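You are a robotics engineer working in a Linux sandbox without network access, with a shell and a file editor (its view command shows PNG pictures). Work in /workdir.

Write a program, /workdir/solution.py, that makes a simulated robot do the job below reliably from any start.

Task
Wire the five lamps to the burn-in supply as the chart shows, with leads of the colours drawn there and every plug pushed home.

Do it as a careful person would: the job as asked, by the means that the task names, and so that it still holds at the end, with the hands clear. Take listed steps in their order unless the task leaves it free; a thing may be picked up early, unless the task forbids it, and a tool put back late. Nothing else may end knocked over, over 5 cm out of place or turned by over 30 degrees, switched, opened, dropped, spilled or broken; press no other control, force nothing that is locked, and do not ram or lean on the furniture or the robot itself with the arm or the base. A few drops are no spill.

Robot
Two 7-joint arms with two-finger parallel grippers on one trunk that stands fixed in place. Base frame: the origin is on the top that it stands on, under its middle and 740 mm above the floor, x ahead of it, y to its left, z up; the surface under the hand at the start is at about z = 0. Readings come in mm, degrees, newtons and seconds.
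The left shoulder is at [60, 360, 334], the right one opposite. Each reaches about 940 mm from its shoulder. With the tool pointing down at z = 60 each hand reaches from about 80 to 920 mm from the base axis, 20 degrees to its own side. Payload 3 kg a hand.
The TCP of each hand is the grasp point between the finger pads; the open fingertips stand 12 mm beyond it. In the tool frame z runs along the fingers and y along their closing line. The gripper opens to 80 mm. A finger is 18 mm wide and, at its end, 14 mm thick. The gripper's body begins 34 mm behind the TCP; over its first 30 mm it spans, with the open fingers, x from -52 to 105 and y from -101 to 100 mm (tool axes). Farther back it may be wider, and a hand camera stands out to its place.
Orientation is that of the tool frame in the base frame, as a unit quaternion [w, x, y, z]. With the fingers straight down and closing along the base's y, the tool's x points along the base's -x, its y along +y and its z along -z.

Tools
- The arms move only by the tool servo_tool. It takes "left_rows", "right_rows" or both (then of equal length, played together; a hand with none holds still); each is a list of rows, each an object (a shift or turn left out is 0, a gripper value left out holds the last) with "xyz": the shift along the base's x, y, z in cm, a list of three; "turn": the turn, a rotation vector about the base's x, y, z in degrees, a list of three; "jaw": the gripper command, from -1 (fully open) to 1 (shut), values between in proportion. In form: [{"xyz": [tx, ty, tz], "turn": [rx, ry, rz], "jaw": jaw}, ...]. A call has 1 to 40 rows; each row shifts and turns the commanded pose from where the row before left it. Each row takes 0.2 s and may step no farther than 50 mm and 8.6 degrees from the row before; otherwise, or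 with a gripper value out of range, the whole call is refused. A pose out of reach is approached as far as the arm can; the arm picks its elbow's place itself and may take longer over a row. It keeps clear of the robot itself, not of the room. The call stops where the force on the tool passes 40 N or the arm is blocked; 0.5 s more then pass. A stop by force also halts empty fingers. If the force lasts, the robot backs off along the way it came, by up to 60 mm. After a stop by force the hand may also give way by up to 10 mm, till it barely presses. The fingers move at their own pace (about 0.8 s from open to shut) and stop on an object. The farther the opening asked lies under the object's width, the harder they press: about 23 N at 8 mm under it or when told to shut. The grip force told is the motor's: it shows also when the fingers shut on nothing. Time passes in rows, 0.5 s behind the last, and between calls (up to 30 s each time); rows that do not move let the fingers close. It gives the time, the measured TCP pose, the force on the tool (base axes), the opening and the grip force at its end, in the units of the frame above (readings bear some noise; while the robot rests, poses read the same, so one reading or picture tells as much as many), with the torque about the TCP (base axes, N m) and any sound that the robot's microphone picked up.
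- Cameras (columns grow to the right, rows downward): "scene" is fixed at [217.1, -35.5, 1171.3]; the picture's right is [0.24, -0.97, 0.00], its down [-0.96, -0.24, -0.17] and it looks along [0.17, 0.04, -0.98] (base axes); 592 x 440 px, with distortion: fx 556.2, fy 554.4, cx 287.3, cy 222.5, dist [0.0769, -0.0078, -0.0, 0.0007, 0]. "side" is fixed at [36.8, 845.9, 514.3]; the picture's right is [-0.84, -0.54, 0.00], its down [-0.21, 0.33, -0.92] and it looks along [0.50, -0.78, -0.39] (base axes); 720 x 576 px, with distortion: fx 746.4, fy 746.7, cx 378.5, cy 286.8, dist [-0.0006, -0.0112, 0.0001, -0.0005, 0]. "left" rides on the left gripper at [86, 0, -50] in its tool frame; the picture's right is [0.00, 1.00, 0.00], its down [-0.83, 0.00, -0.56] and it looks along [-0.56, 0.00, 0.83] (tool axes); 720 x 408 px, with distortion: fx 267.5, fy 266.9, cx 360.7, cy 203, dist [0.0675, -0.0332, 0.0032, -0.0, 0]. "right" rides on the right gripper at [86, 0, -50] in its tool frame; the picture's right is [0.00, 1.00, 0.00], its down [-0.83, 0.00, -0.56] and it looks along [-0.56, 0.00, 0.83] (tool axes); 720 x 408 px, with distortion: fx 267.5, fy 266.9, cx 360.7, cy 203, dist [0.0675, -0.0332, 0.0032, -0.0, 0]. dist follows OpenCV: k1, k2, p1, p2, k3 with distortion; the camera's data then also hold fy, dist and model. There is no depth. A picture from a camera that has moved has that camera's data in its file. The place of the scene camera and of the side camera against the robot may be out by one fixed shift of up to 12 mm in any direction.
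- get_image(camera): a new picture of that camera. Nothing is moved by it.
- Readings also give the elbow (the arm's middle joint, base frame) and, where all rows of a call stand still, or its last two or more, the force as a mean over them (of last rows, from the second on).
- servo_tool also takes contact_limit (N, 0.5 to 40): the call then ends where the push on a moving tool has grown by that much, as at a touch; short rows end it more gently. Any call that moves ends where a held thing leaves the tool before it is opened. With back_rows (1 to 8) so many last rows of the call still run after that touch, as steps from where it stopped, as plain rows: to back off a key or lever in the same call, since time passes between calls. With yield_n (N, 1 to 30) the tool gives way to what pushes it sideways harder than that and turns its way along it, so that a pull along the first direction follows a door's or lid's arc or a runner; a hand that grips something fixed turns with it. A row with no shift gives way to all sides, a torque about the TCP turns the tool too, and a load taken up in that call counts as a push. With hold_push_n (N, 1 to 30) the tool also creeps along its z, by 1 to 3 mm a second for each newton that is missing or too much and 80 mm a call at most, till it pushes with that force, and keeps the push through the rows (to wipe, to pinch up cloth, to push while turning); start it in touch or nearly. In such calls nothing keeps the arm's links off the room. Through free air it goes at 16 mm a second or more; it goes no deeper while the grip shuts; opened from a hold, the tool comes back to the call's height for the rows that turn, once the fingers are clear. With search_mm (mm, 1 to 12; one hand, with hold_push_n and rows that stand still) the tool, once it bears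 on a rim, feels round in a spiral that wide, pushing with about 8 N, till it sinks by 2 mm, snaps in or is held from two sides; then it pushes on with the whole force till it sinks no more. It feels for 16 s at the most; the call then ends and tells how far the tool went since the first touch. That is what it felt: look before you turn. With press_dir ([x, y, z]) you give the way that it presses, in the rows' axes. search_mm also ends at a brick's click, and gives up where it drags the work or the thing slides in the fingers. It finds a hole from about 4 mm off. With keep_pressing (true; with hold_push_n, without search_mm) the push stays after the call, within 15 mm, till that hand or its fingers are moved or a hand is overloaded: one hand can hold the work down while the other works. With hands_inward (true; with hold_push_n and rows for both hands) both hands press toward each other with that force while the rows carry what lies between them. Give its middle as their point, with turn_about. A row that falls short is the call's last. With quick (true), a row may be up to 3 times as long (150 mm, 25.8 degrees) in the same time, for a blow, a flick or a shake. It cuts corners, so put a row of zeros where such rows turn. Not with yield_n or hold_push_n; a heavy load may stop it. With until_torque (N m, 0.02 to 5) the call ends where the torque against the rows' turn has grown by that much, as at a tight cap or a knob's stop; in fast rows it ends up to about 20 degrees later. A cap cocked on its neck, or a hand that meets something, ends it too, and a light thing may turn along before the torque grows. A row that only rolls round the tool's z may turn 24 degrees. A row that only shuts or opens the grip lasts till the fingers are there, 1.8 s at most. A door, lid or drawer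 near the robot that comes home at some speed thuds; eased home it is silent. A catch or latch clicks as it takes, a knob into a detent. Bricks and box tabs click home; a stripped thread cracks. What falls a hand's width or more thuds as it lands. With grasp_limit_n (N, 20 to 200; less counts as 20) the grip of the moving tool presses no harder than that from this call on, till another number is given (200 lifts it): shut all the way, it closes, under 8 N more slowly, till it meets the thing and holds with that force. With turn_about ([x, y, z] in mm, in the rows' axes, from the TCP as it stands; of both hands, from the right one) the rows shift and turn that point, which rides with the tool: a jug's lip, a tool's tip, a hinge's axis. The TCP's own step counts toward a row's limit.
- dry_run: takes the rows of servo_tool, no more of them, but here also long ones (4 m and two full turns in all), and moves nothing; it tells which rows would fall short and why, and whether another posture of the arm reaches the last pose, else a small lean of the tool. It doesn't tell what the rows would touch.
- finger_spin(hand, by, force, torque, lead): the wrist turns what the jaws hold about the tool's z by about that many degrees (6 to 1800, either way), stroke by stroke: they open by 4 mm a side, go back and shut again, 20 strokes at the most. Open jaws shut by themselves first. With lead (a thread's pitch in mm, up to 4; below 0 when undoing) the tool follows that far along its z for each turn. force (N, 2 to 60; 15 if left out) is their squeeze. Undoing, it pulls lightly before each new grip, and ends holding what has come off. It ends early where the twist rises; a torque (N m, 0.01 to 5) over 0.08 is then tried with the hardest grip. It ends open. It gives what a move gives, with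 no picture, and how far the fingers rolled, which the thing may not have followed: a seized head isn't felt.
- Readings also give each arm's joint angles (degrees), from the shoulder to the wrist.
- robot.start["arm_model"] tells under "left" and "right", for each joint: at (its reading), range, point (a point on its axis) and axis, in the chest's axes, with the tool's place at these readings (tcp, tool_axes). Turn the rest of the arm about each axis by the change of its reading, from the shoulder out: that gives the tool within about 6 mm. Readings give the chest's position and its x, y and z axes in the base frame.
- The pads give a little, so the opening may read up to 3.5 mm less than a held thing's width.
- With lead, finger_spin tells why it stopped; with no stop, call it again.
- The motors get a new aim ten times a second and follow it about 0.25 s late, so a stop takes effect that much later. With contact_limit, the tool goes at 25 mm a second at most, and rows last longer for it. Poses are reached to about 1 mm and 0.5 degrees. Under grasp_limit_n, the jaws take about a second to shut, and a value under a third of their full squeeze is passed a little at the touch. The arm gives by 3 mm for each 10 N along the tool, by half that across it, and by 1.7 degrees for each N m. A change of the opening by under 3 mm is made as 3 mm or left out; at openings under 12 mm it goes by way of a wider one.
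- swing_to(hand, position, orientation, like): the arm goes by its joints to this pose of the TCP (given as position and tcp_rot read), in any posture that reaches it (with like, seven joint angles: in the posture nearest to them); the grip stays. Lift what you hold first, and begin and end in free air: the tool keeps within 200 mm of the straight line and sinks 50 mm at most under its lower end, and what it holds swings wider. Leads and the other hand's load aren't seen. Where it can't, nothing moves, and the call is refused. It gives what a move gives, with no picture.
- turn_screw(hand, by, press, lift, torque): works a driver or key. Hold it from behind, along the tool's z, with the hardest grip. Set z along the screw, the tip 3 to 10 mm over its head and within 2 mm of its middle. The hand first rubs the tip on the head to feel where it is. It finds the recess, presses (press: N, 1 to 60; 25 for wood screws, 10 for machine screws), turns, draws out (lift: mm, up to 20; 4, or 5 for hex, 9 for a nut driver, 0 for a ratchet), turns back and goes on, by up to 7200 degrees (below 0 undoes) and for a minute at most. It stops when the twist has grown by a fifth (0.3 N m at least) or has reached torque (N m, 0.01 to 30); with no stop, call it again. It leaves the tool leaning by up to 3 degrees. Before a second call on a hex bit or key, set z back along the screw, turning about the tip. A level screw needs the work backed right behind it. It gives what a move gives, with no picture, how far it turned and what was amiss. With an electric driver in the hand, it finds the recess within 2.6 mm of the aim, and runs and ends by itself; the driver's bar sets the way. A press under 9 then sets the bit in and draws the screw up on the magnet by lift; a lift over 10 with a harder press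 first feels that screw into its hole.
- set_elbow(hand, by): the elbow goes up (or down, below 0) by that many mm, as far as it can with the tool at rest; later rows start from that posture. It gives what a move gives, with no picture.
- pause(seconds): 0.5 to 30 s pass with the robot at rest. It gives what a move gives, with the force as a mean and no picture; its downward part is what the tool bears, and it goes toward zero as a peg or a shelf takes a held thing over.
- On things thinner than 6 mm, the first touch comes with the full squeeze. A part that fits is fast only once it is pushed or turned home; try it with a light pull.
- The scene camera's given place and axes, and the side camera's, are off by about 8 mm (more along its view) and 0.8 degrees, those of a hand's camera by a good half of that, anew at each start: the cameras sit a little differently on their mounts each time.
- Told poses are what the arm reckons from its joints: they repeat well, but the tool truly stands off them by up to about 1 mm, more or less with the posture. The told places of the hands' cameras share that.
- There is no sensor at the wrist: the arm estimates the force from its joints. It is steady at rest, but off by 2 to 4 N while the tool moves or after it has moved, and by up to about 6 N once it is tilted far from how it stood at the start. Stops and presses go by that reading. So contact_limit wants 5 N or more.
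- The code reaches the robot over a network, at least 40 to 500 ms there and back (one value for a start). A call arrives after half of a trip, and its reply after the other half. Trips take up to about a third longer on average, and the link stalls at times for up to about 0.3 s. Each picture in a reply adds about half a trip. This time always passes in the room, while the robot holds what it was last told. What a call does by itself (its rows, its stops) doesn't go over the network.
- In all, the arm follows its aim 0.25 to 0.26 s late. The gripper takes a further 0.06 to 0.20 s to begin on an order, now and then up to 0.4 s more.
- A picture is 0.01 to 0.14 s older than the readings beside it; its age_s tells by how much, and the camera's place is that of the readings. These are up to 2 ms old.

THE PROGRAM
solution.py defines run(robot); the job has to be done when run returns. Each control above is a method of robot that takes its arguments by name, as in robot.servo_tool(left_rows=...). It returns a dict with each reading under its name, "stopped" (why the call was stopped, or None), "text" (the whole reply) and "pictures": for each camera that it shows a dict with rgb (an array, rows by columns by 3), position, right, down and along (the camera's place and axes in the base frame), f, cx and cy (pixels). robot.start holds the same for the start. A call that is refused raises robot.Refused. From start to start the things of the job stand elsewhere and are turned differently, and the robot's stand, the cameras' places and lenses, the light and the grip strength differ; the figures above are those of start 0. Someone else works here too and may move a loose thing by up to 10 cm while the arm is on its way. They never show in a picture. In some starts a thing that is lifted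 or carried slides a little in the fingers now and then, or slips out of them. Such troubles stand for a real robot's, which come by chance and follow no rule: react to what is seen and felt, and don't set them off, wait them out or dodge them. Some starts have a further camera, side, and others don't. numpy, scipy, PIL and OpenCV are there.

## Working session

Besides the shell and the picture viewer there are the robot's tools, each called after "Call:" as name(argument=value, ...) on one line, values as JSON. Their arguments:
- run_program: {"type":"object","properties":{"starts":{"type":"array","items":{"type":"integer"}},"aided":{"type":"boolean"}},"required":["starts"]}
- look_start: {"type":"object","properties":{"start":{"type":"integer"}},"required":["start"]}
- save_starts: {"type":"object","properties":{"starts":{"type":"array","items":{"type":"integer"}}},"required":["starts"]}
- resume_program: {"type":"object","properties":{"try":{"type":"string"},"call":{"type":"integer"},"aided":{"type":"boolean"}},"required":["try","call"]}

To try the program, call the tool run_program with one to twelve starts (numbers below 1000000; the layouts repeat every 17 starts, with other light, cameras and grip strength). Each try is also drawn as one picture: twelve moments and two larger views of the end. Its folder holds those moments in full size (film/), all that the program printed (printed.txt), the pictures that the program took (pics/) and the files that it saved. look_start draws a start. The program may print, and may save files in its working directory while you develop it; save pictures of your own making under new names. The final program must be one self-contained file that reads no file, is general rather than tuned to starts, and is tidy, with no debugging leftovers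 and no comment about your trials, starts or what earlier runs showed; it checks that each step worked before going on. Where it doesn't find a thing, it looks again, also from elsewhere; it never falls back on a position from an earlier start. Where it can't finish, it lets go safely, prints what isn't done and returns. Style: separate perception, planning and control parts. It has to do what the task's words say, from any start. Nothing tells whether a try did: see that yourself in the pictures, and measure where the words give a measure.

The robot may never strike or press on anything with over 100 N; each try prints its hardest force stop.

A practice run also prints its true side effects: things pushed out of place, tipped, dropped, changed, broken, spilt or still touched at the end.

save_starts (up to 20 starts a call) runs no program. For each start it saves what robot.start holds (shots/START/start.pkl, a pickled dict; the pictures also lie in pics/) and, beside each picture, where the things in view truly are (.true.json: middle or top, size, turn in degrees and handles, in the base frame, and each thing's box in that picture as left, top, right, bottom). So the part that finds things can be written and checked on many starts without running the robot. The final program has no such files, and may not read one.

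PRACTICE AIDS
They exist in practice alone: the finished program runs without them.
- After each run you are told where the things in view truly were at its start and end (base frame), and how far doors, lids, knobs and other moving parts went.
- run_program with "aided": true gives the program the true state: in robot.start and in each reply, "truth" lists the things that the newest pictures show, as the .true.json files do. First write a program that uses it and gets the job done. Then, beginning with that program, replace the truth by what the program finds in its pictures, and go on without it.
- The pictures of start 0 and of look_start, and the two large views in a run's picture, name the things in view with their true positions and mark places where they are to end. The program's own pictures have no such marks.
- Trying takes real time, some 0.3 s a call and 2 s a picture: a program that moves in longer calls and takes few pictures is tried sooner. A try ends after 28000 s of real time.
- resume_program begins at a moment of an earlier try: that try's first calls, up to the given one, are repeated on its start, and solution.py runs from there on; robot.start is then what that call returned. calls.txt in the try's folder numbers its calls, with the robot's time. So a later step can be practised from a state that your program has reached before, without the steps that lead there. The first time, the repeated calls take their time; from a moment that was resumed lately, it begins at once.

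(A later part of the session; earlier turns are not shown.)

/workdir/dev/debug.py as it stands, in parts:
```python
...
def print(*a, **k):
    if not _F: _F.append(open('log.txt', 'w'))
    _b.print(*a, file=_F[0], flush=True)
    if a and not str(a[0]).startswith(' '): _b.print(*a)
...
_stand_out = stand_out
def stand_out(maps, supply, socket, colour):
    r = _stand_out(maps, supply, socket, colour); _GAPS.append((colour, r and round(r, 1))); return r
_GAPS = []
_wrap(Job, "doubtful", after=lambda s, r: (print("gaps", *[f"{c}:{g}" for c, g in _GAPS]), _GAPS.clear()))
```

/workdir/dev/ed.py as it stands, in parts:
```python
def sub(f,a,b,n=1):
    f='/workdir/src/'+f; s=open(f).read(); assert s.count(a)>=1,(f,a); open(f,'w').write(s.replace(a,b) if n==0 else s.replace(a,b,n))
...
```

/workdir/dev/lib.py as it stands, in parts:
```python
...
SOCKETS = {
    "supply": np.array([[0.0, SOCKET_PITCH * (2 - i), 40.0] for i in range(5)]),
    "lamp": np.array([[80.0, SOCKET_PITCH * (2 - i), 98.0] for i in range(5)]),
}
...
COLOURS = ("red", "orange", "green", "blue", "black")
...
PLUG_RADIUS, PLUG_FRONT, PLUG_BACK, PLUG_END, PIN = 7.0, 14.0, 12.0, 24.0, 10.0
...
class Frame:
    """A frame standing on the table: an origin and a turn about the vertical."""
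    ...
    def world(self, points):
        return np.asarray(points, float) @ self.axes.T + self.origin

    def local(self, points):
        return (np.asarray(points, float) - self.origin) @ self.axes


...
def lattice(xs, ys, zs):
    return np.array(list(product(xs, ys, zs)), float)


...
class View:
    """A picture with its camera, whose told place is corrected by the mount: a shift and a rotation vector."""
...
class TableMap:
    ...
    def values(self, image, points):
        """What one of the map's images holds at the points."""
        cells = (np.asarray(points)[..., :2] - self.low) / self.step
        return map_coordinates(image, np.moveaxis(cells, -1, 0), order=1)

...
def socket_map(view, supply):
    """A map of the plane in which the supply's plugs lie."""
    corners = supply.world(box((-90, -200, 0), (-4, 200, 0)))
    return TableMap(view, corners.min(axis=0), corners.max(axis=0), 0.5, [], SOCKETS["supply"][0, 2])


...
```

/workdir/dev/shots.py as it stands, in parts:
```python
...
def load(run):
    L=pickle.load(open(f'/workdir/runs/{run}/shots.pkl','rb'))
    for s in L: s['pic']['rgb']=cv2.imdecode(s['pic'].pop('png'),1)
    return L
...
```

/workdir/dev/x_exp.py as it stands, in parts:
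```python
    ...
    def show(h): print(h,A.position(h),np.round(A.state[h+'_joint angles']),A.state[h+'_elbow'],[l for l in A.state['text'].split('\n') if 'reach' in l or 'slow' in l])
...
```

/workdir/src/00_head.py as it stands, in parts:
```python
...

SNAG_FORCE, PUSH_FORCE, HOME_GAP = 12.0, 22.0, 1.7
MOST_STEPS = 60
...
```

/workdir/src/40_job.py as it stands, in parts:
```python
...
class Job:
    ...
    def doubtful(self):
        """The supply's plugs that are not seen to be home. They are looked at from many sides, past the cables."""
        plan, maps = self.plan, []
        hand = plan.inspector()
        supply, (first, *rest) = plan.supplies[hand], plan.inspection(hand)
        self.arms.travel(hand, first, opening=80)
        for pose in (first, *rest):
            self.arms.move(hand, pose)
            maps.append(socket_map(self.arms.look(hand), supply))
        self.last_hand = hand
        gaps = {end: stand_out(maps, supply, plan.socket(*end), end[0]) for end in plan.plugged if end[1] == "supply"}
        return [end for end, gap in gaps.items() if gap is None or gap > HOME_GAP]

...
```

View /workdir/v/a.png

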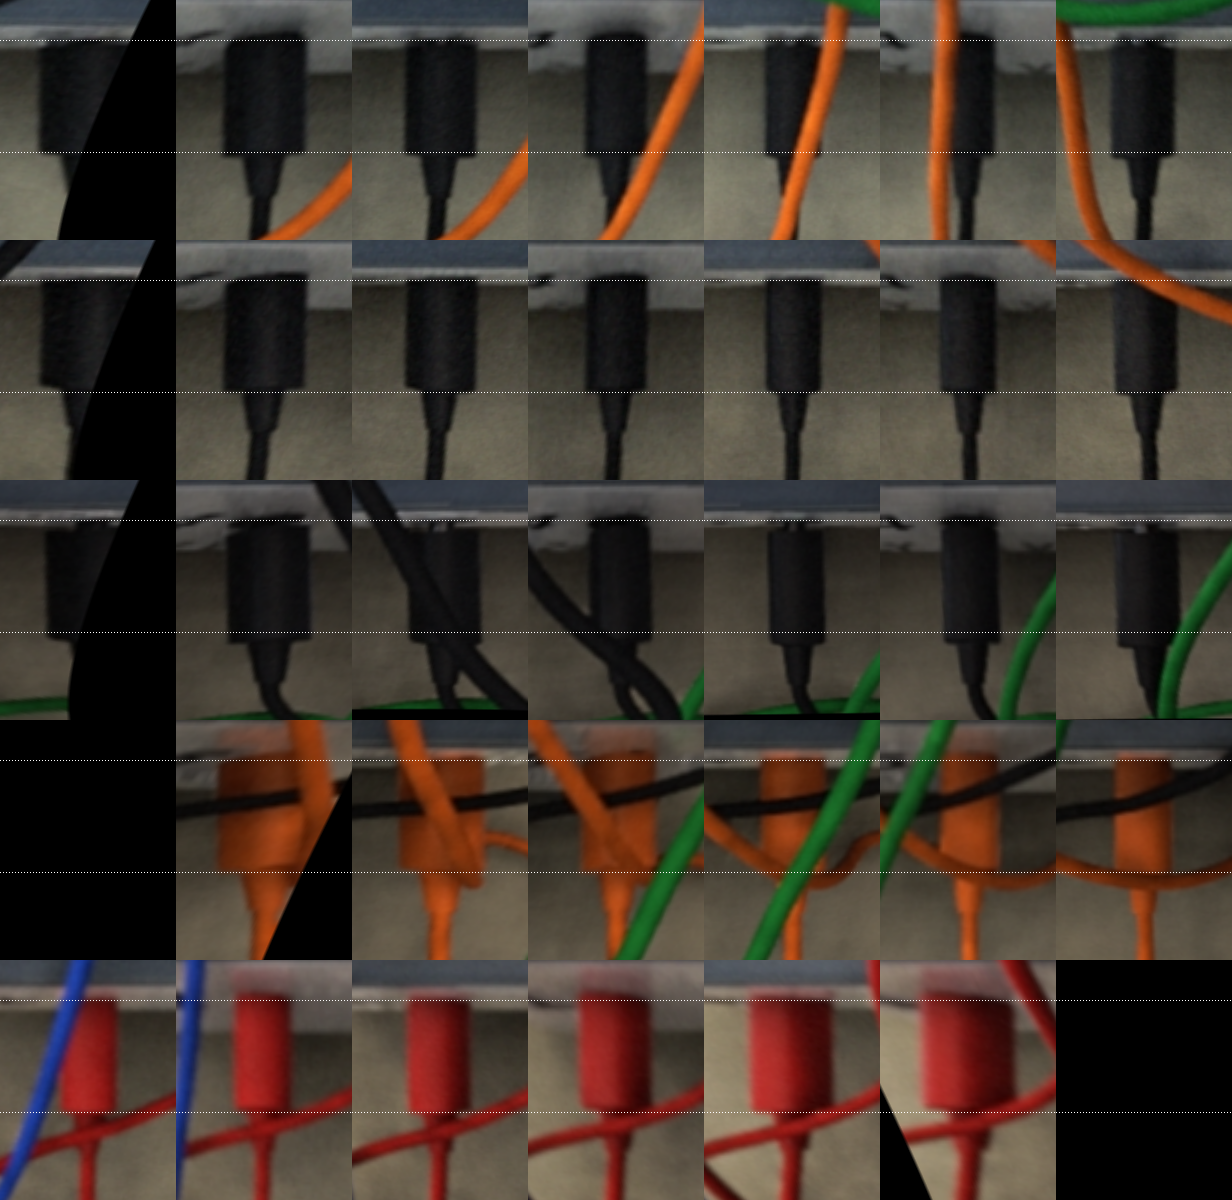

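```bash
cd /workdir/dev; cat > t67.py <<'E'
from replay import *; import pickle,sys
from scipy.ndimage import gaussian_filter1d
out=pickle.load(open('t65.pkl','rb'))
def gaps_old(maps, supply, socket, colour, layer):
    backs, gaps = np.arange(-8.0, 14.0, 0.25), []
    for table, side in product(maps, (1, -1)):
        _, across, height = supply.local(table.eye) - socket
        flank = side * (PLUG_RADIUS - 1.3) * np.hypot(across, height) / height
        strip = supply.world(socket + lattice(-2 * PLUG_FRONT - backs, (flank,), (0,)))
        own = table.values(getattr(table,layer)[colour], strip)
        hidden = max(table.values(table.shadowless[lead], strip).max() for lead in COLOURS if lead != colour)
        gap = backs[0] + 0.25 * own.sum()
        blur = 0.25 * np.abs(own - (backs < gap)).sum()
        if abs(across) < height and hidden < 0.5 and -3 < gap < 10 and blur < 1.5:
            gaps.append(gap)
    return np.sort(gaps)
def gaps_new(maps, supply, socket, colour):
    backs, gaps = np.arange(-6.0, 12.0, 0.1), []
    for table, side in product(maps, (1, -1)):
        _, across, height = supply.local(table.eye) - socket
        flank = side * (PLUG_RADIUS - 1.3) * np.hypot(across, height) / height
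        strip = supply.world(socket + lattice(-2 * PLUG_FRONT - backs, (flank,), (0,)))
        own = table.values(table.layers[colour], strip)
        end = np.argmax(own < 0.5)
        near = slice(0, end + 15)
        hidden = max(table.values(table.shadowless[lead], strip[near]).max() for lead in COLOURS if lead != colour)
        if abs(across) < height and hidden < 0.5 and backs[end] > -3 and own[near].min() < 0.2:
            gaps.append(backs[end])
    return np.sort(gaps)
cache={}
for key,d in out.items():
    sup=Frame(*d['sup']); maps=[socket_map(View(p,d['mount']),sup) for p in d['pics']]
    print(key)
    for c in COLOURS:
        so=SOCKETS['supply'][d['wiring'][c]['supply']]
        print('  ',c.ljust(6),*[f'{g:.1f}' for g in gaps_new(maps,sup,so,c)])
E
python3 t67.py
```

```text
('048_start171', 0)
   red    -0.8 -0.1 -0.0 0.1 0.2 0.2 0.2 0.6 0.8
   orange -0.7 -0.6 -0.5 -0.3 -0.2 -0.2 -0.2 0.4 0.5
   green  -0.6 -0.5 -0.3 -0.3 -0.2 0.1 0.1 0.3 0.6
   blue   -0.8 -0.6 -0.4 -0.2 -0.0 -0.0 -0.0 0.1 0.1 0.4 0.6 0.7
   black  -0.8 -0.7 -0.7 -0.4 -0.3 -0.3 -0.2 -0.0 0.3 0.4 0.5
('048_start174', 0)
   red    -1.1 -0.5 -0.3 -0.2 -0.1 -0.1 0.2 0.3 0.7
   orange -0.8 -0.8 -0.4 -0.4 -0.4 -0.1 0.2 0.3 0.4 0.4
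   green  -1.0 -1.0 -0.7 -0.7 -0.3 -0.2 -0.2 0.1 0.2 0.4 0.4 0.4
   blue   -0.7 -0.3 -0.1 -0.1 -0.1 -0.0 -0.0 0.4 0.4
   black  -1.0 -0.8 -0.6 -0.5 -0.2 -0.2 -0.1 -0.1 -0.0 0.2 0.3
('048_start178', 0)
   red    -1.1 -0.8 -0.7 -0.7 -0.6 -0.3 -0.3 -0.3 -0.1
   orange -0.9 -0.7 -0.4 -0.2 -0.0 -0.0 0.2 0.3 0.3 0.5
   green  -1.1 -0.8 -0.5 -0.5 -0.5 -0.4 -0.2 -0.1 -0.1 -0.0 -0.0 -0.0 0.4
   blue   -1.1 -0.8 -0.5 -0.4 -0.4 -0.4 -0.2 -0.2 -0.2 -0.1
   black  -1.0 -1.0 -0.5 -0.2 -0.1 -0.1 -0.0 -0.0 -0.0 -0.0 0.2 0.3
('048_start179', 0)
   red    -1.0 -0.9 -0.9 -0.9 -0.7 -0.6 -0.5 -0.4 -0.1 -0.0
   orange -0.7 -0.4 -0.3 -0.2 0.2 0.2 0.4 0.5
   green  -0.6 -0.5 -0.5 -0.4 -0.4 -0.4 -0.0 0.1 0.1 0.2 0.3 0.4 0.5 0.6
   blue   -0.5 -0.5 -0.4 -0.3 -0.1 -0.0 0.1 0.4 0.4
   black  0.3 0.6 0.9 1.1 1.1 1.2 1.3 1.3 1.4
('048_start180', 0)
   red    -0.6 -0.5 -0.4 -0.3 -0.3 0.1 0.3 0.8 8.6
   orange -0.5 -0.0 0.1 0.1 0.2 0.5 0.8 1.0
   green  -0.7 -0.3 -0.2 -0.0 -0.0 0.1 0.1 0.2 0.3 0.4 0.4 0.5 0.9
   blue   -0.7 -0.3 -0.0 -0.0 0.2 0.3 0.3 0.4 0.5 0.8
   black  -1.2 -0.5 -0.3 -0.1 -0.0 0.1 0.1 0.3 0.3 0.5 0.6
('048_start181', 0)
   red    -0.5 -0.3 -0.0 0.1 0.1 0.2 0.6 0.7 0.7
   orange 0.1 0.1 0.6 3.3 3.3 3.4 3.5 3.5
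   green  -1.1 -1.0 -0.8 -0.4 -0.4 -0.0 -0.0 0.1 0.2 0.3 0.6 0.8
   blue   -0.9 -0.6 -0.4 -0.2 -0.1 -0.0 0.1 0.3 0.4 0.6 0.8 0.9
   black  -0.9 -0.7 -0.6 -0.6 -0.6 -0.5 -0.4 -0.4 -0.3 -0.1 -0.0 0.5
('048_start181', 1)
   red    -0.5 -0.2 -0.0 0.1 0.1 0.2 0.4 0.6 0.6
   orange -1.1 -0.5 -0.2 0.1 0.9 1.0 3.1 6.6
   green  -1.3 -0.8 -0.6 -0.4 -0.4 -0.1 -0.0 0.1 0.1 0.3 0.5 0.6
   blue   -1.1 -0.7 -0.6 -0.3 -0.2 -0.1 0.1 0.3 0.4 0.5 0.5 0.7
   black  -0.9 -0.8 -0.7 -0.6 -0.6 -0.6 -0.5 -0.3 -0.2 -0.1 0.1 0.2
('048_start182', 0)
   red    -1.3 -0.5 -0.4 -0.3 0.3 0.3 0.5
   orange 0.1 1.0 2.7 2.8 3.7 3.8 4.3
   green  -1.2 -0.9 -0.7 -0.3 -0.1 -0.1 -0.1 0.1 0.4 0.5 0.5
   blue   -1.8 -1.3 -1.0 -0.2 -0.0 0.2 0.3 0.5 0.7
   black  -0.9 -0.8 -0.7 -0.6 -0.6 -0.6 -0.3 -0.2 0.1 0.2 0.2
('048_start182', 1)
   red    -1.3 -1.2 -0.6 -0.5 -0.3 -0.0 0.3 0.3 0.5
   orange -1.7 -1.6 -0.7 -0.1 -0.0 0.2 0.2 0.3
   green  -1.1 -0.6 -0.3 -0.3 -0.2 -0.1 -0.0 0.1 0.3 0.5 0.8
   blue   -1.5 -1.2 -0.5 -0.5 0.1 0.2 0.3 0.5 0.5
   black  -1.1 -0.7 -0.6 -0.1 -0.0 -0.0 -0.0 -0.0 0.1 0.1
('048_start182', 2)
   red    -0.9 -0.6 -0.5 -0.2 -0.1 0.1 0.5
   orange 2.2 2.9 3.5 4.2 4.3 4.5
   green  -1.4 -0.6 -0.5 -0.4 -0.2 -0.2 -0.1 -0.0 0.4 0.6 0.7
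   blue   -1.4 -1.0 -0.5 -0.2 -0.2 -0.2 0.2 0.3 0.7
   black  -1.2 -0.9 -0.6 -0.6 -0.5 -0.1 -0.1 -0.1 0.1 0.1 0.1 0.2
('048_start183', 0)
   red    -0.9 -0.2 -0.2 -0.0 0.3 0.4 0.8
   orange -0.8 -0.7 -0.4 -0.0 -0.0 0.2 0.3 0.3 0.5
   green  -1.4 -0.9 -0.5 -0.5 -0.4 -0.0 0.1 0.2 0.3 0.3 0.3 0.4 0.6 1.2
   blue   -0.8 -0.7 -0.3 -0.2 -0.1 0.1 0.2 0.4 0.5 0.5 0.6 0.9
   black  -1.1 -1.0 -1.0 -0.4 -0.4 -0.4 0.1
('048_start184', 0)
   red    -0.8 -0.8 -0.7 -0.3 -0.2 -0.1 0.1 0.2
   orange -1.5 -0.5 -0.3 0.8 2.9 3.4 4.0 4.0
   green  -1.6 -1.2 -1.0 -1.0 -0.9 -0.7 -0.5 -0.4 -0.3 -0.2 -0.0 -0.0 -0.0 0.3
   blue   -1.2 -0.9 -0.7 -0.6 -0.5 -0.3 0.1 0.2 0.2
   black  -1.3 -1.2 -0.9 -0.9 -0.9 -0.9 -0.8 -0.7 -0.6 -0.3 -0.1 0.1
('048_start184', 1)
   red    -0.6 -0.6 -0.3 0.1 0.2 0.3 0.4 0.7
   orange -1.8 -0.4 -0.2 0.3 1.8 2.1 3.3
   green  -1.6 -1.0 -0.9 -0.6 -0.5 -0.5 -0.3 -0.1 -0.0 -0.0 0.3 0.3 0.6 0.7
   blue   -1.2 -0.6 -0.4 -0.3 -0.0 0.1 0.5 0.6 0.8
   black  -1.4 -0.9 -0.9 -0.7 -0.6 -0.6 -0.5 -0.4 -0.3 0.1 0.3 0.4
('048_start184', 2)
   red    -0.9 -0.3 -0.3 -0.2 -0.0 -0.0 0.1 0.2 0.8
   orange -1.4 -0.6 -0.3 -0.2 -0.0 0.3
   green  -1.6 -0.8 -0.8 -0.6 -0.3 -0.3 -0.2 -0.1 -0.1 -0.0 -0.0 0.1 0.4 0.8
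   blue   -1.0 -0.8 -0.3 -0.2 -0.0 0.3 0.3 0.5 0.6
   black  -1.4 -0.8 -0.8 -0.8 -0.6 -0.5 -0.5 -0.5 -0.4 -0.1 0.1 0.3
('048_start185', 0)
   red    -1.2 -1.0 -0.7 -0.4 -0.4 -0.4 -0.3 -0.3 -0.3 -0.1
   orange -0.7 -0.4 -0.0 0.2 0.3 0.3 0.4 0.5
   green  -1.0 -0.6 -0.4 -0.4 -0.4 -0.2 -0.1 -0.1 -0.1 -0.1 0.1 0.1 0.6
   blue   -0.9 -0.7 -0.4 -0.3 -0.3 -0.3 -0.3 -0.1 0.1 0.1 0.2
   black  -1.0 -0.9 -0.7 -0.6 -0.5 -0.5 -0.5 -0.4 -0.3 -0.0 0.1
('048_start198', 0)
   red    -0.8 -0.8 -0.7 -0.7 -0.5 -0.5 -0.4 0.1 0.2
   orange -0.7 -0.0 0.2 0.9 3.3 3.8 4.0 4.1 4.4
   green  -0.8 -0.5 -0.5 -0.5 -0.3 -0.3 -0.1 -0.0 -0.0 0.3 0.5
   blue   -1.1 -0.9 -0.9 -0.7 -0.5 -0.5 -0.4 -0.1 -0.0 0.3
   black  -0.8 -0.5 -0.5 -0.4 -0.4 -0.3 -0.3 -0.1 -0.0 0.1 2.0 3.2
('048_start198', 1)
   red    -1.1 -0.9 -0.8 -0.7 -0.7 -0.4 -0.4 0.1 0.3
   orange 0.4 0.6 2.9 4.0 4.1 4.3 4.6 4.8 4.9
   green  -0.6 -0.5 -0.3 -0.2 -0.2 -0.1 0.1 0.7
   blue   -0.9 -0.8 -0.8 -0.8 -0.7 -0.6 -0.4 -0.3 -0.2 0.1 0.3
   black  -1.3 -0.5 -0.4 -0.4 -0.3 -0.1 -0.0 -0.0 0.2 1.8 3.2
('048_start198', 2)
   red    -0.9 -0.7 -0.6 -0.5 -0.3 -0.3 -0.3 -0.0 0.2
   orange -0.3 0.1 0.1 0.1 0.4 0.5 0.6 1.4 10.4
   green  -0.5 -0.4 -0.3 -0.1 -0.1 -0.0 0.2 0.8
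   blue   -1.0 -0.9 -0.6 -0.5 -0.4 -0.4 -0.2 -0.2 -0.2 0.3 0.7
   black  -1.0 -0.9 -0.7 -0.5 -0.3 -0.2 -0.1 -0.1 -0.0 -0.0 0.1 0.2
('048_start202', 0)
   red   
   orange -0.9 -0.7 -0.6 -0.2 -0.1 0.5
   green 
   blue  
   black  -0.7
('048_start202', 1)
   red    -1.3 -0.7 -0.5 -0.3 -0.2 0.1 2.1 2.2 4.2 4.9
   orange -0.9 -0.9 -0.8 -0.5 -0.4 -0.3 0.7
   green  -1.4 -0.8 -0.8 -0.7 -0.7 -0.4 -0.2 -0.0 -0.0 -0.0 -0.0 0.1 0.1 0.2
   blue   -1.1 -0.6 -0.5 -0.4 -0.4 -0.3 -0.0 -0.0 0.1 0.1 0.2 0.4
   black  -1.1 -0.9 -0.7 -0.6 -0.4 -0.3 -0.1 0.2 0.2 0.3
('048_start202', 2)
   red    -0.8 -0.5 -0.2 -0.1 -0.0 0.3 3.6 3.6 4.7
   orange -1.1 -1.0 -0.7 -0.7 -0.4 -0.2 -0.1 0.1
   green  -1.2 -1.0 -0.8 -0.7 -0.6 -0.5 -0.5 -0.5 -0.1 0.1 0.2 0.2 0.2 0.3
   blue   -1.4 -0.6 -0.6 -0.5 -0.3 -0.3 -0.2 -0.2 0.1 0.3 0.3 0.6
   black  -1.5 -1.2 -1.1 -1.0 -0.7 -0.5 -0.5 -0.2 -0.1 -0.0 0.1
('048_start202', 3)
   red    -1.1 -1.0 -0.4 -0.4 -0.3 -0.1 -0.1 0.1 0.2 0.2
   orange -0.8 -0.7 -0.6 -0.5 -0.3 -0.2 0.8
   green  -1.4 -0.7 -0.6 -0.4 -0.4 -0.4 -0.2 -0.2 -0.2 -0.1 -0.0 -0.0 -0.0 0.4
   blue   -1.0 -0.7 -0.6 -0.5 -0.3 -0.3 -0.1 -0.1 -0.1 0.3 0.3 0.4
   black  -1.5 -1.0 -0.9 -0.7 -0.7 -0.4 -0.1 0.1 0.1 0.4
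('047_start168', 0)
   red    -0.6 -0.6 -0.2 -0.2 -0.0 -0.0 0.2 0.2 1.3 3.3
   orange -0.0 0.1 0.5 0.6 0.7 0.8 0.8 1.0
   green  -0.6 -0.1 0.1 0.1 0.1 0.3 0.3 0.3 0.4 0.5 0.6 0.7 1.3
   blue   -0.7 -0.5 -0.1 -0.0 0.1 0.1 0.2 0.2 0.3 0.4 0.5 0.6
   black  2.2 2.3 2.7 2.9 3.1 3.3 4.9 11.2
('047_start168', 1)
   red    -0.7 -0.6 -0.6 -0.3 -0.2 -0.1 -0.1 0.4 1.2 2.9
   orange -0.0 0.1 0.4 0.6 0.6 0.8 0.8 1.0
   green  -0.8 -0.3 -0.3 -0.0 0.1 0.1 0.3 0.3 0.4 0.4 0.5 0.7 1.0
   blue   -0.7 -0.3 -0.2 -0.2 -0.1 -0.0 -0.0 -0.0 0.1 0.2 0.3 0.9
   black  -0.4 -0.4 -0.0 0.1 0.2 0.4 0.6 0.6 0.6 0.7 9.6
```

```bash
cd /workdir; cp -r src dev/src_rev12; python3 - <<'E'
exec(open('/workdir/dev/ed.py').read())
s=open('src/13_leads.py').read()
i=s.index('def stand_out')
s=s[:i]+'''def stand_out(maps, supply, socket, colour):
    """How far a plug stands out of its socket, told by where its body's flanks end; None if they don't show.

    Its own cable, where that passes over it, makes it look longer, so only the shortest readings count.
    """
    backs, gaps = np.arange(-6.0, 12.0, 0.1), []
    for table, side in product(maps, (1, -1)):
        _, across, height = supply.local(table.eye) - socket
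        flank = side * (PLUG_RADIUS - 1.3) * np.hypot(across, height) / height
        strip = supply.world(socket + lattice(-2 * PLUG_FRONT - backs, (flank,), (0,)))
        own = table.values(table.layers[colour], strip)
        gap = backs[np.argmax(own < 0.5)]
        near = backs < gap + 1.5
        hidden = max(table.values(table.shadowless[lead], strip[near]).max() for lead in COLOURS if lead != colour)
        if abs(across) < height and hidden < 0.5 and gap > -3 and own[near].min() < 0.2:
            gaps.append(gap)
    return float(np.median([gap for gap in gaps if gap < min(gaps) + 2.5])) if len(gaps) > 1 else None


'''
open('src/13_leads.py','w').write(s)
sub('40_job.py','''        return [end for end, gap in gaps.items() if gap is None or gap > HOME_GAP]''','''        usual = np.median([0.0, *(gap for gap in gaps.values() if gap is not None)])
        return [end for end, gap in gaps.items() if gap is None or gap > usual + HOME_GAP]''')
sub('00_head.py','12.0, 22.0, 1.7','12.0, 22.0, 0.8')
E
dev/build.sh dev/debug.py; cd dev; cat > t68.py <<'E'
from replay import *; import pickle,sys
out=pickle.load(open('t65.pkl','rb'))
for key,d in out.items():
    sup=Frame(*d['sup']); maps=[socket_map(View(p,d['mount']),sup) for p in d['pics']]
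    g={c:stand_out(maps,sup,SOCKETS['supply'][d['wiring'][c]['supply']],c) for c in COLOURS}
    u=np.median([0,*[x for x in g.values() if x is not None]])
    print(key,*[f"{c}:{'None' if x is None else round(x-u,1)}{'*' if x is None or x>u+HOME_GAP else ''}" for c,x in g.items()])
E
python3 t68.py
```

```text
('048_start171', 0) red:0.3 orange:-0.1 green:-0.1 blue:0.1 black:-0.2
('048_start174', 0) red:0.0 orange:-0.1 green:-0.0 blue:0.0 black:-0.0
('048_start178', 0) red:-0.5 orange:0.1 green:-0.1 blue:-0.3 black:0.1
('048_start179', 0) red:-0.7 orange:-0.0 green:0.0 blue:-0.1 black:1.1*
('048_start180', 0) red:-0.4 orange:0.0 green:0.0 blue:0.1 black:0.0
('048_start181', 0) red:0.1 orange:0.1 green:-0.0 blue:0.0 black:-0.5
('048_start181', 1) red:0.1 orange:-0.0 green:-0.0 blue:0.0 black:-0.5
('048_start182', 0) red:-0.2 orange:0.6 green:-0.0 blue:0.0 black:-0.5
('048_start182', 1) red:-0.3 orange:-0.0 green:-0.1 blue:0.1 black:0.0
('048_start182', 2) red:-0.0 orange:4.0* green:-0.0 blue:-0.0 black:0.0
('048_start183', 0) red:-0.0 orange:-0.0 green:0.1 blue:0.1 black:-0.4
('048_start184', 0) red:0.2 orange:0.0 green:-0.0 blue:-0.1 black:-0.4
('048_start184', 1) red:0.2 orange:-0.2 green:-0.1 blue:0.1 black:-0.4
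('048_start184', 2) red:0.1 orange:-0.2 green:-0.1 blue:0.1 black:-0.4
('048_start185', 0) red:-0.2 orange:0.4 green:0.1 blue:-0.1 black:-0.3
('048_start198', 0) red:-0.2 orange:0.4 green:0.0 blue:-0.2 black:-0.0
('048_start198', 1) red:-0.4 orange:0.8* green:0.0 blue:-0.3 black:-0.0
('048_start198', 2) red:-0.2 orange:0.4 green:0.0 blue:-0.3 black:-0.0
('048_start202', 0) red:None* orange:-0.2 green:None* blue:None* black:None*
('048_start202', 1) red:-0.1 orange:-0.2 green:0.1 blue:0.1 black:-0.1
('048_start202', 2) red:0.2 orange:-0.2 green:-0.1 blue:0.1 black:-0.1
('048_start202', 3) red:0.0 orange:-0.3 green:0.0 blue:0.0 black:-0.3
('047_start168', 0) red:-0.2 orange:0.4 green:0.1 blue:-0.1 black:2.6*
('047_start168', 1) red:-0.4 orange:0.4 green:0.1 blue:-0.2 black:0.1
```

```bash
cd /workdir; for r in 182 183; do echo == $r; grep -n -i -B3 -A2 "force on the tool passed\|passed 40\|over 40\|blocked" runs/048_start$r/log.txt | cut -c1-330 | head -40; done
```

```text
== 182
40-  close Hold(colour='red', hand='left', pose=Pose(xyz=array([280.5, 188.2,  14.9]), yaw=-26.866478905479788, pitch=18.0), opening=28.0, cost=1.72, place=array([284. , 186.5,   2. ]), yaw=333.13352109452023, plug=None, ahead=0.0)
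41-  #38 servo l t=73 p=[279.1, 188.7, 33.0] F=[0.2, -0.7, -0.9] w=27.6 j=[-64, -32, 116, 159, 60, 43, -33]
42-  #39 servo l t=74 p=[278.9, 189.0, 17.3] F=[0.0, -0.1, -1.0] w=27.6 j=[-68, -35, 122, 158, 64, 42, -35]
43:  STOPPED 'stopped in row 8 (left hand): the force on the tool passed its limit at 40 N (the readings are from after the stop); the commanded pose is now the measured one'
44:  #40 servo l t=76 p=[279.5, 189.0, 14.7] F=[0.2, 0.0, -1.1] w=27.6 j=[-69, -35, 122, 157, 65, 42, -36] stops so far: 1, the hardest at 40 N stopped in row 8 (left hand): the force on the tool passed its limit at 40 N (the readings are from after the stop); the commanded pose is now the measured one
45-  #41 servo l t=77 p=[279.4, 189.0, 15.6] F=[-0.1, 0.1, -0.7] w=27.6 j=[-69, -35, 122, 157, 64, 42, -36] stops so far: 1, the hardest at 40 N
46-  #42 servo l t=79 p=[279.4, 189.0, 15.4] F=[-0.2, 0.0, -0.7] w=2.4 j=[-69, -35, 122, 157, 64, 42, -36] stops so far: 1, the hardest at 40 N
== 183
314-  close Hold(colour='red', hand='left', pose=Pose(xyz=array([340.2, 300. ,  14.9]), yaw=-24.28113216874893, pitch=18.0), opening=28.0, cost=1.72, place=array([343.8, 298.4,   2. ]), yaw=335.7188678312511, plug=None, ahead=0.0)
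315-  #266 servo l t=912 p=[340.5, 299.3, 32.5] F=[-0.1, -1.6, 0.3] w=27.6 j=[-46, 20, 49, 160, -43, 32, 21]
316-  #267 servo l t=914 p=[340.8, 299.6, 17.1] F=[-0.1, -2.1, 0.7] w=27.6 j=[-42, 23, 44, 158, -48, 32, 25]
317:  STOPPED 'stopped in row 8 (left hand): the force on the tool passed its limit at 40 N (the readings are from after the stop); the commanded pose is now the measured one'
318:  #268 servo l t=916 p=[340.3, 299.1, 14.4] F=[-0.6, -2.6, 1.4] w=27.6 j=[-41, 24, 43, 158, -49, 31, 25] stops so far: 1, the hardest at 40 N stopped in row 8 (left hand): the force on the tool passed its limit at 40 N (the readings are from after the stop); the commanded pose is now the measured one
319-  #269 servo l t=917 p=[340.4, 299.4, 15.5] F=[-0.3, -1.9, 0.8] w=27.6 j=[-42, 24, 43, 158, -49, 31, 25] stops so far: 1, the hardest at 40 N
320-  #270 servo l t=919 p=[340.4, 299.4, 15.4] F=[-0.3, -2.0, 0.9] w=3.2 j=[-42, 24, 43, 158, -48, 32, 24] stops so far: 1, the hardest at 40 N
```

```bash
cd /workdir; cat > dev/t69.py <<'E'
import re,glob,sys
for f in sorted(glob.glob('/workdir/runs/04[258]_*/log.txt')):
    L=[l for l in open(f).read().split('\n') if 'STOPPED' not in l]
    for i,l in enumerate(L):
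        if l.startswith('  close Hold') and 'plug=None' in l and 'close' not in L[i+3]+L[i+2]+L[i+1] and 'servo' in L[i+3]:
            z=float(re.search(r'xyz=array\(\[[^,]*,[^,]*,([^\]]*)\]',l)[1]); p=re.search(r'pitch=([-\d.]+)',l)[1]
            def z_(k): 
                m=re.search(r'p=\[[^,]*,[^,]*,([^\]]*)\].* w=([\d.]+) j=\[([^\]]*)\]',L[i+k]); return (float(m[1])-z,m[2],m[3].split(',')[3]) if m else (99,'','')
            how='40N' if 'passed its limit' in L[i+3] else 'touch' if 'changed by' in L[i+3] else '-'
            print(f[14:26],'pitch',p,'dz %.1f %.1f %.1f'%(z_(2)[0],z_(3)[0],z_(4)[0]),how,'w',z_(4)[1],z_(5)[1],'j4',z_(3)[2])
E
python3 dev/t69.py
```

```text
042_start136 pitch 0.0 dz 3.0 0.3 1.4 touch w 28.1 2.5 j4  130
042_start136 pitch 0.0 dz 3.2 0.4 1.4 touch w 27.6 2.1 j4  130
042_start137 pitch 0.0 dz 2.1 -0.5 0.5 touch w 27.9 3.1 j4  118
042_start137 pitch 0.0 dz 3.2 -0.4 0.6 touch w 28.1 5.4 j4  138
042_start137 pitch 0.0 dz 3.1 -0.5 0.5 touch w 44.0 3.4 j4  142
042_start137 pitch 0.0 dz 2.8 -0.5 0.7 touch w 27.9 2.9 j4  134
042_start139 pitch 0.0 dz 2.9 -0.8 0.3 touch w 28.1 2.7 j4  87
042_start140 pitch 0.0 dz 1.8 0.4 1.0 touch w 27.6 2.9 j4  129
042_start140 pitch 0.0 dz 2.4 -0.5 0.2 touch w 28.1 3.0 j4  160
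042_start140 pitch 0.0 dz 2.9 0.0 0.7 touch w 27.7 2.9 j4  162
042_start140 pitch 0.0 dz 3.1 -0.8 0.4 touch w 27.9 3.0 j4  127
042_start141 pitch 0.0 dz 3.1 -0.6 0.4 touch w 32.0 2.9 j4  138
042_start145 pitch 0.0 dz 1.5 -0.2 0.7 40N w 28.2 2.1 j4  149
042_start147 pitch 18.0 dz 2.5 -0.3 0.3 40N w 27.6 3.2 j4  159
042_start147 pitch 0.0 dz 2.1 -1.0 0.1 touch w 28.0 3.0 j4  124
042_start147 pitch 0.0 dz 3.3 -0.9 0.2 touch w 28.4 3.0 j4  147
042_start148 pitch 18.0 dz 2.7 -0.1 1.0 touch w 28.7 2.6 j4  157
042_start149 pitch 0.0 dz 3.2 -0.5 0.4 touch w 28.3 2.6 j4  146
042_start149 pitch 0.0 dz 2.9 -0.4 0.6 touch w 27.6 2.4 j4  102
042_start149 pitch 0.0 dz 3.1 -0.5 0.2 touch w 28.2 2.8 j4  133
042_start149 pitch 0.0 dz 2.8 -0.5 0.4 touch w 28.4 2.8 j4  159
042_start151 pitch 18.0 dz 3.1 0.0 0.7 touch w 27.6 2.9 j4  165
042_start151 pitch -15.0 dz 2.8 -0.4 0.6 touch w 28.6 3.4 j4  136
042_start151 pitch 0.0 dz 3.8 -0.6 0.3 touch w 28.1 3.1 j4  156
045_start152 pitch 18.0 dz 3.1 -0.2 0.6 touch w 28.0 3.2 j4  164
045_start152 pitch 0.0 dz 2.8 -0.1 0.8 touch w 28.4 2.8 j4  149
045_start153 pitch 0.0 dz 3.3 -0.6 0.5 touch w 28.1 3.0 j4  155
045_start154 pitch 0.0 dz 1.9 -1.3 -0.1 touch w 28.1 2.8 j4  120
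045_start155 pitch 0.0 dz 3.8 -0.4 0.6 touch w 28.5 3.1 j4  146
045_start155 pitch 0.0 dz 3.4 -0.7 0.4 touch w 28.1 2.7 j4  154
045_start156 pitch 0.0 dz 3.5 -1.0 -0.3 touch w 28.3 2.8 j4  100
045_start157 pitch 0.0 dz 2.5 -0.7 0.4 touch w 28.2 2.7 j4  134
045_start157 pitch 0.0 dz 3.9 -0.7 0.2 touch w 28.2 2.7 j4  152
045_start157 pitch 0.0 dz 2.2 -0.5 0.3 touch w 28.6 2.7 j4  150
045_start157 pitch 18.0 dz 2.8 -0.4 0.7 touch w 28.2 0.0 j4  149
045_start157 pitch 0.0 dz 2.4 -0.5 0.6 touch w 28.6 0.0 j4  148
045_start158 pitch -15.0 dz 2.1 -1.1 -0.2 touch w 28.5 2.9 j4  80
045_start159 pitch 0.0 dz 3.1 -0.1 1.0 touch w 28.3 2.9 j4  131
045_start160 pitch 0.0 dz 3.4 -1.0 0.0 touch w 32.1 2.9 j4  88
045_start160 pitch -15.0 dz 3.0 -0.4 0.5 touch w 28.1 2.3 j4  142
045_start160 pitch 0.0 dz 3.0 -0.5 0.6 touch w 44.0 2.8 j4  130
045_start162 pitch 0.0 dz 1.9 -0.7 0.1 touch w 28.2 2.6 j4  133
045_start162 pitch 0.0 dz 3.4 -0.5 0.8 touch w 27.7 2.9 j4  152
045_start164 pitch 0.0 dz 2.0 -1.0 -0.3 touch w 28.1 2.3 j4  125
045_start164 pitch 32.0 dz 1.5 -0.2 0.9 touch w 27.5 0.0 j4  138
045_start164 pitch 0.0 dz 2.2 -0.3 0.7 touch w 28.1 2.6 j4  124
045_start164 pitch 0.0 dz 3.2 -0.7 0.2 touch w 27.8 2.3 j4  164
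045_start164 pitch 0.0 dz 3.1 -0.4 0.4 touch w 27.8 2.9 j4  159
045_start164 pitch -15.0 dz 2.9 -0.2 1.0 touch w 32.8 0.0 j4  141
045_start164 pitch 18.0 dz 3.0 2.8 3.9 touch w 35.7 0.0 j4  154
045_start164 pitch 0.0 dz 2.6 -0.7 0.2 touch w 27.8 2.6 j4  157
045_start164 pitch 18.0 dz 2.6 -0.2 0.6 touch w 27.8 2.3 j4  161
045_start168 pitch -15.0 dz 1.9 -0.6 0.3 touch w 28.5 3.2 j4  161
045_start168 pitch 0.0 dz 2.9 -0.8 0.3 touch w 60.0 3.0 j4  161
045_start168 pitch 0.0 dz 1.8 -1.3 -0.4 touch w 27.8 3.0 j4  113
045_start168 pitch 0.0 dz 2.8 -0.5 0.8 touch w 28.3 2.8 j4  131
048_start171 pitch 0.0 dz 2.2 -1.0 0.3 touch w 27.8 3.0 j4  126
048_start174 pitch 0.0 dz 2.9 -0.6 0.2 touch w 27.8 2.8 j4  134
048_start174 pitch 0.0 dz 2.9 -0.4 1.0 touch w 27.6 3.2 j4  155
048_start178 pitch 0.0 dz 2.5 -0.5 0.7 touch w 27.9 2.9 j4  155
048_start178 pitch 0.0 dz 2.5 -0.7 0.4 touch w 27.9 2.4 j4  141
048_start179 pitch 0.0 dz 2.9 -0.5 0.8 touch w 31.7 3.0 j4  143
048_start179 pitch 0.0 dz 3.0 -0.7 0.1 touch w 27.7 2.9 j4  147
048_start179 pitch 0.0 dz 2.8 -0.8 0.1 touch w 27.6 3.0 j4  134
048_start179 pitch 0.0 dz 2.9 -0.4 0.5 touch w 28.3 3.0 j4  153
048_start180 pitch 0.0 dz 2.9 -0.7 0.3 touch w 28.4 3.0 j4  99
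048_start181 pitch -15.0 dz 2.4 -0.5 0.4 touch w 28.0 2.5 j4  128
048_start181 pitch 0.0 dz 1.8 -0.7 0.2 touch w 28.5 2.5 j4  109
048_start181 pitch 32.0 dz 3.2 0.0 0.9 touch w 36.0 2.5 j4  155
048_start181 pitch 0.0 dz 3.3 -0.3 0.8 touch w 28.0 3.0 j4  105
048_start181 pitch -15.0 dz 3.1 -0.4 0.6 touch w 32.0 2.5 j4  134
048_start182 pitch 18.0 dz 2.4 -0.2 0.7 40N w 27.6 2.4 j4  157
048_start183 pitch 0.0 dz 3.0 -0.4 0.3 touch w 59.6 3.0 j4  137
048_start183 pitch 18.0 dz 2.2 -0.5 0.6 40N w 27.6 3.2 j4  158
048_start184 pitch 0.0 dz 2.1 -0.8 0.4 touch w 27.9 2.5 j4  153
048_start185 pitch -15.0 dz 2.2 -0.3 0.5 touch w 27.9 2.4 j4  158
048_start185 pitch 0.0 dz 1.8 -0.3 0.7 touch w 68.0 0.0 j4  130
048_start185 pitch -15.0 dz 2.6 -0.5 0.6 touch w 48.4 1.8 j4  133
048_start185 pitch 0.0 dz 2.6 -0.5 0.6 touch w 27.9 2.4 j4  155
048_start185 pitch 0.0 dz 2.7 -0.6 0.4 touch w 28.0 2.2 j4  162
048_start185 pitch 0.0 dz 1.5 -0.8 0.2 touch w 28.4 2.8 j4  109
048_start198 pitch -15.0 dz 3.0 -0.4 0.5 touch w 27.5 2.7 j4  128
048_start198 pitch 0.0 dz 2.2 -0.5 0.3 touch w 28.6 3.0 j4  110
048_start198 pitch 0.0 dz 2.8 -0.4 0.4 touch w 27.5 2.7 j4  92
048_start202 pitch -15.0 dz 2.2 -0.2 0.5 touch w 28.4 2.6 j4  158
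048_start202 pitch 0.0 dz 1.9 -0.5 0.4 touch w 31.6 3.2 j4  160
048_start202 pitch -15.0 dz 3.0 -0.4 0.6 touch w 60.0 2.2 j4  127
048_start202 pitch 0.0 dz 2.0 -0.6 0.4 touch w 28.4 2.6 j4  114
```

```bash
cd /workdir; cat > dev/t70.py <<'E'
import re,glob,sys,numpy as np
E=[]
for f in sorted(glob.glob('/workdir/runs/04[58]_*/log.txt')):
    L=[l for l in open(f).read().split('\n') if 'STOPPED' not in l]
    for i,l in enumerate(L):
        if l.startswith('  close Hold') and 'plug=Plug' in l and 'close' not in L[i+3]+L[i+2]+L[i+1] and 'servo' in L[i+3]:
            z=14.5
            def z_(k): 
                m=re.search(r'p=\[[^,]*,[^,]*,([^\]]*)\].* w=([\d.]+) j=\[([^\]]*)\]',L[i+k]); return float(m[1])-z if m else 99
            if 'stopped' not in L[i+3]+L[i+2] and abs(z_(3))<5: E.append((z_(2)-6.5,z_(3),z_(4)))
E=np.array(E); print(len(E),E.mean(0),E.std(0),(E[:,1]-E[:,0]).mean(),(E[:,1]-E[:,0]).std(), np.percentile(E[:,1]-E[:,0],[1,5,50,95,99]), np.percentile(E[:,1],[1,5,50,95,99]))
E
python3 dev/t70.py
```

```text
258 [-0.04457364  0.0503876   0.03682171] [0.69482417 0.69873907 0.68426443] 0.09496124031007745 0.3819749251703923 [-6.43000000e-01 -4.15000000e-01  1.77635684e-15  9.00000000e-01
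  1.14300000e+00] [-1.6   -1.215  0.2    1.     1.3  ]
```

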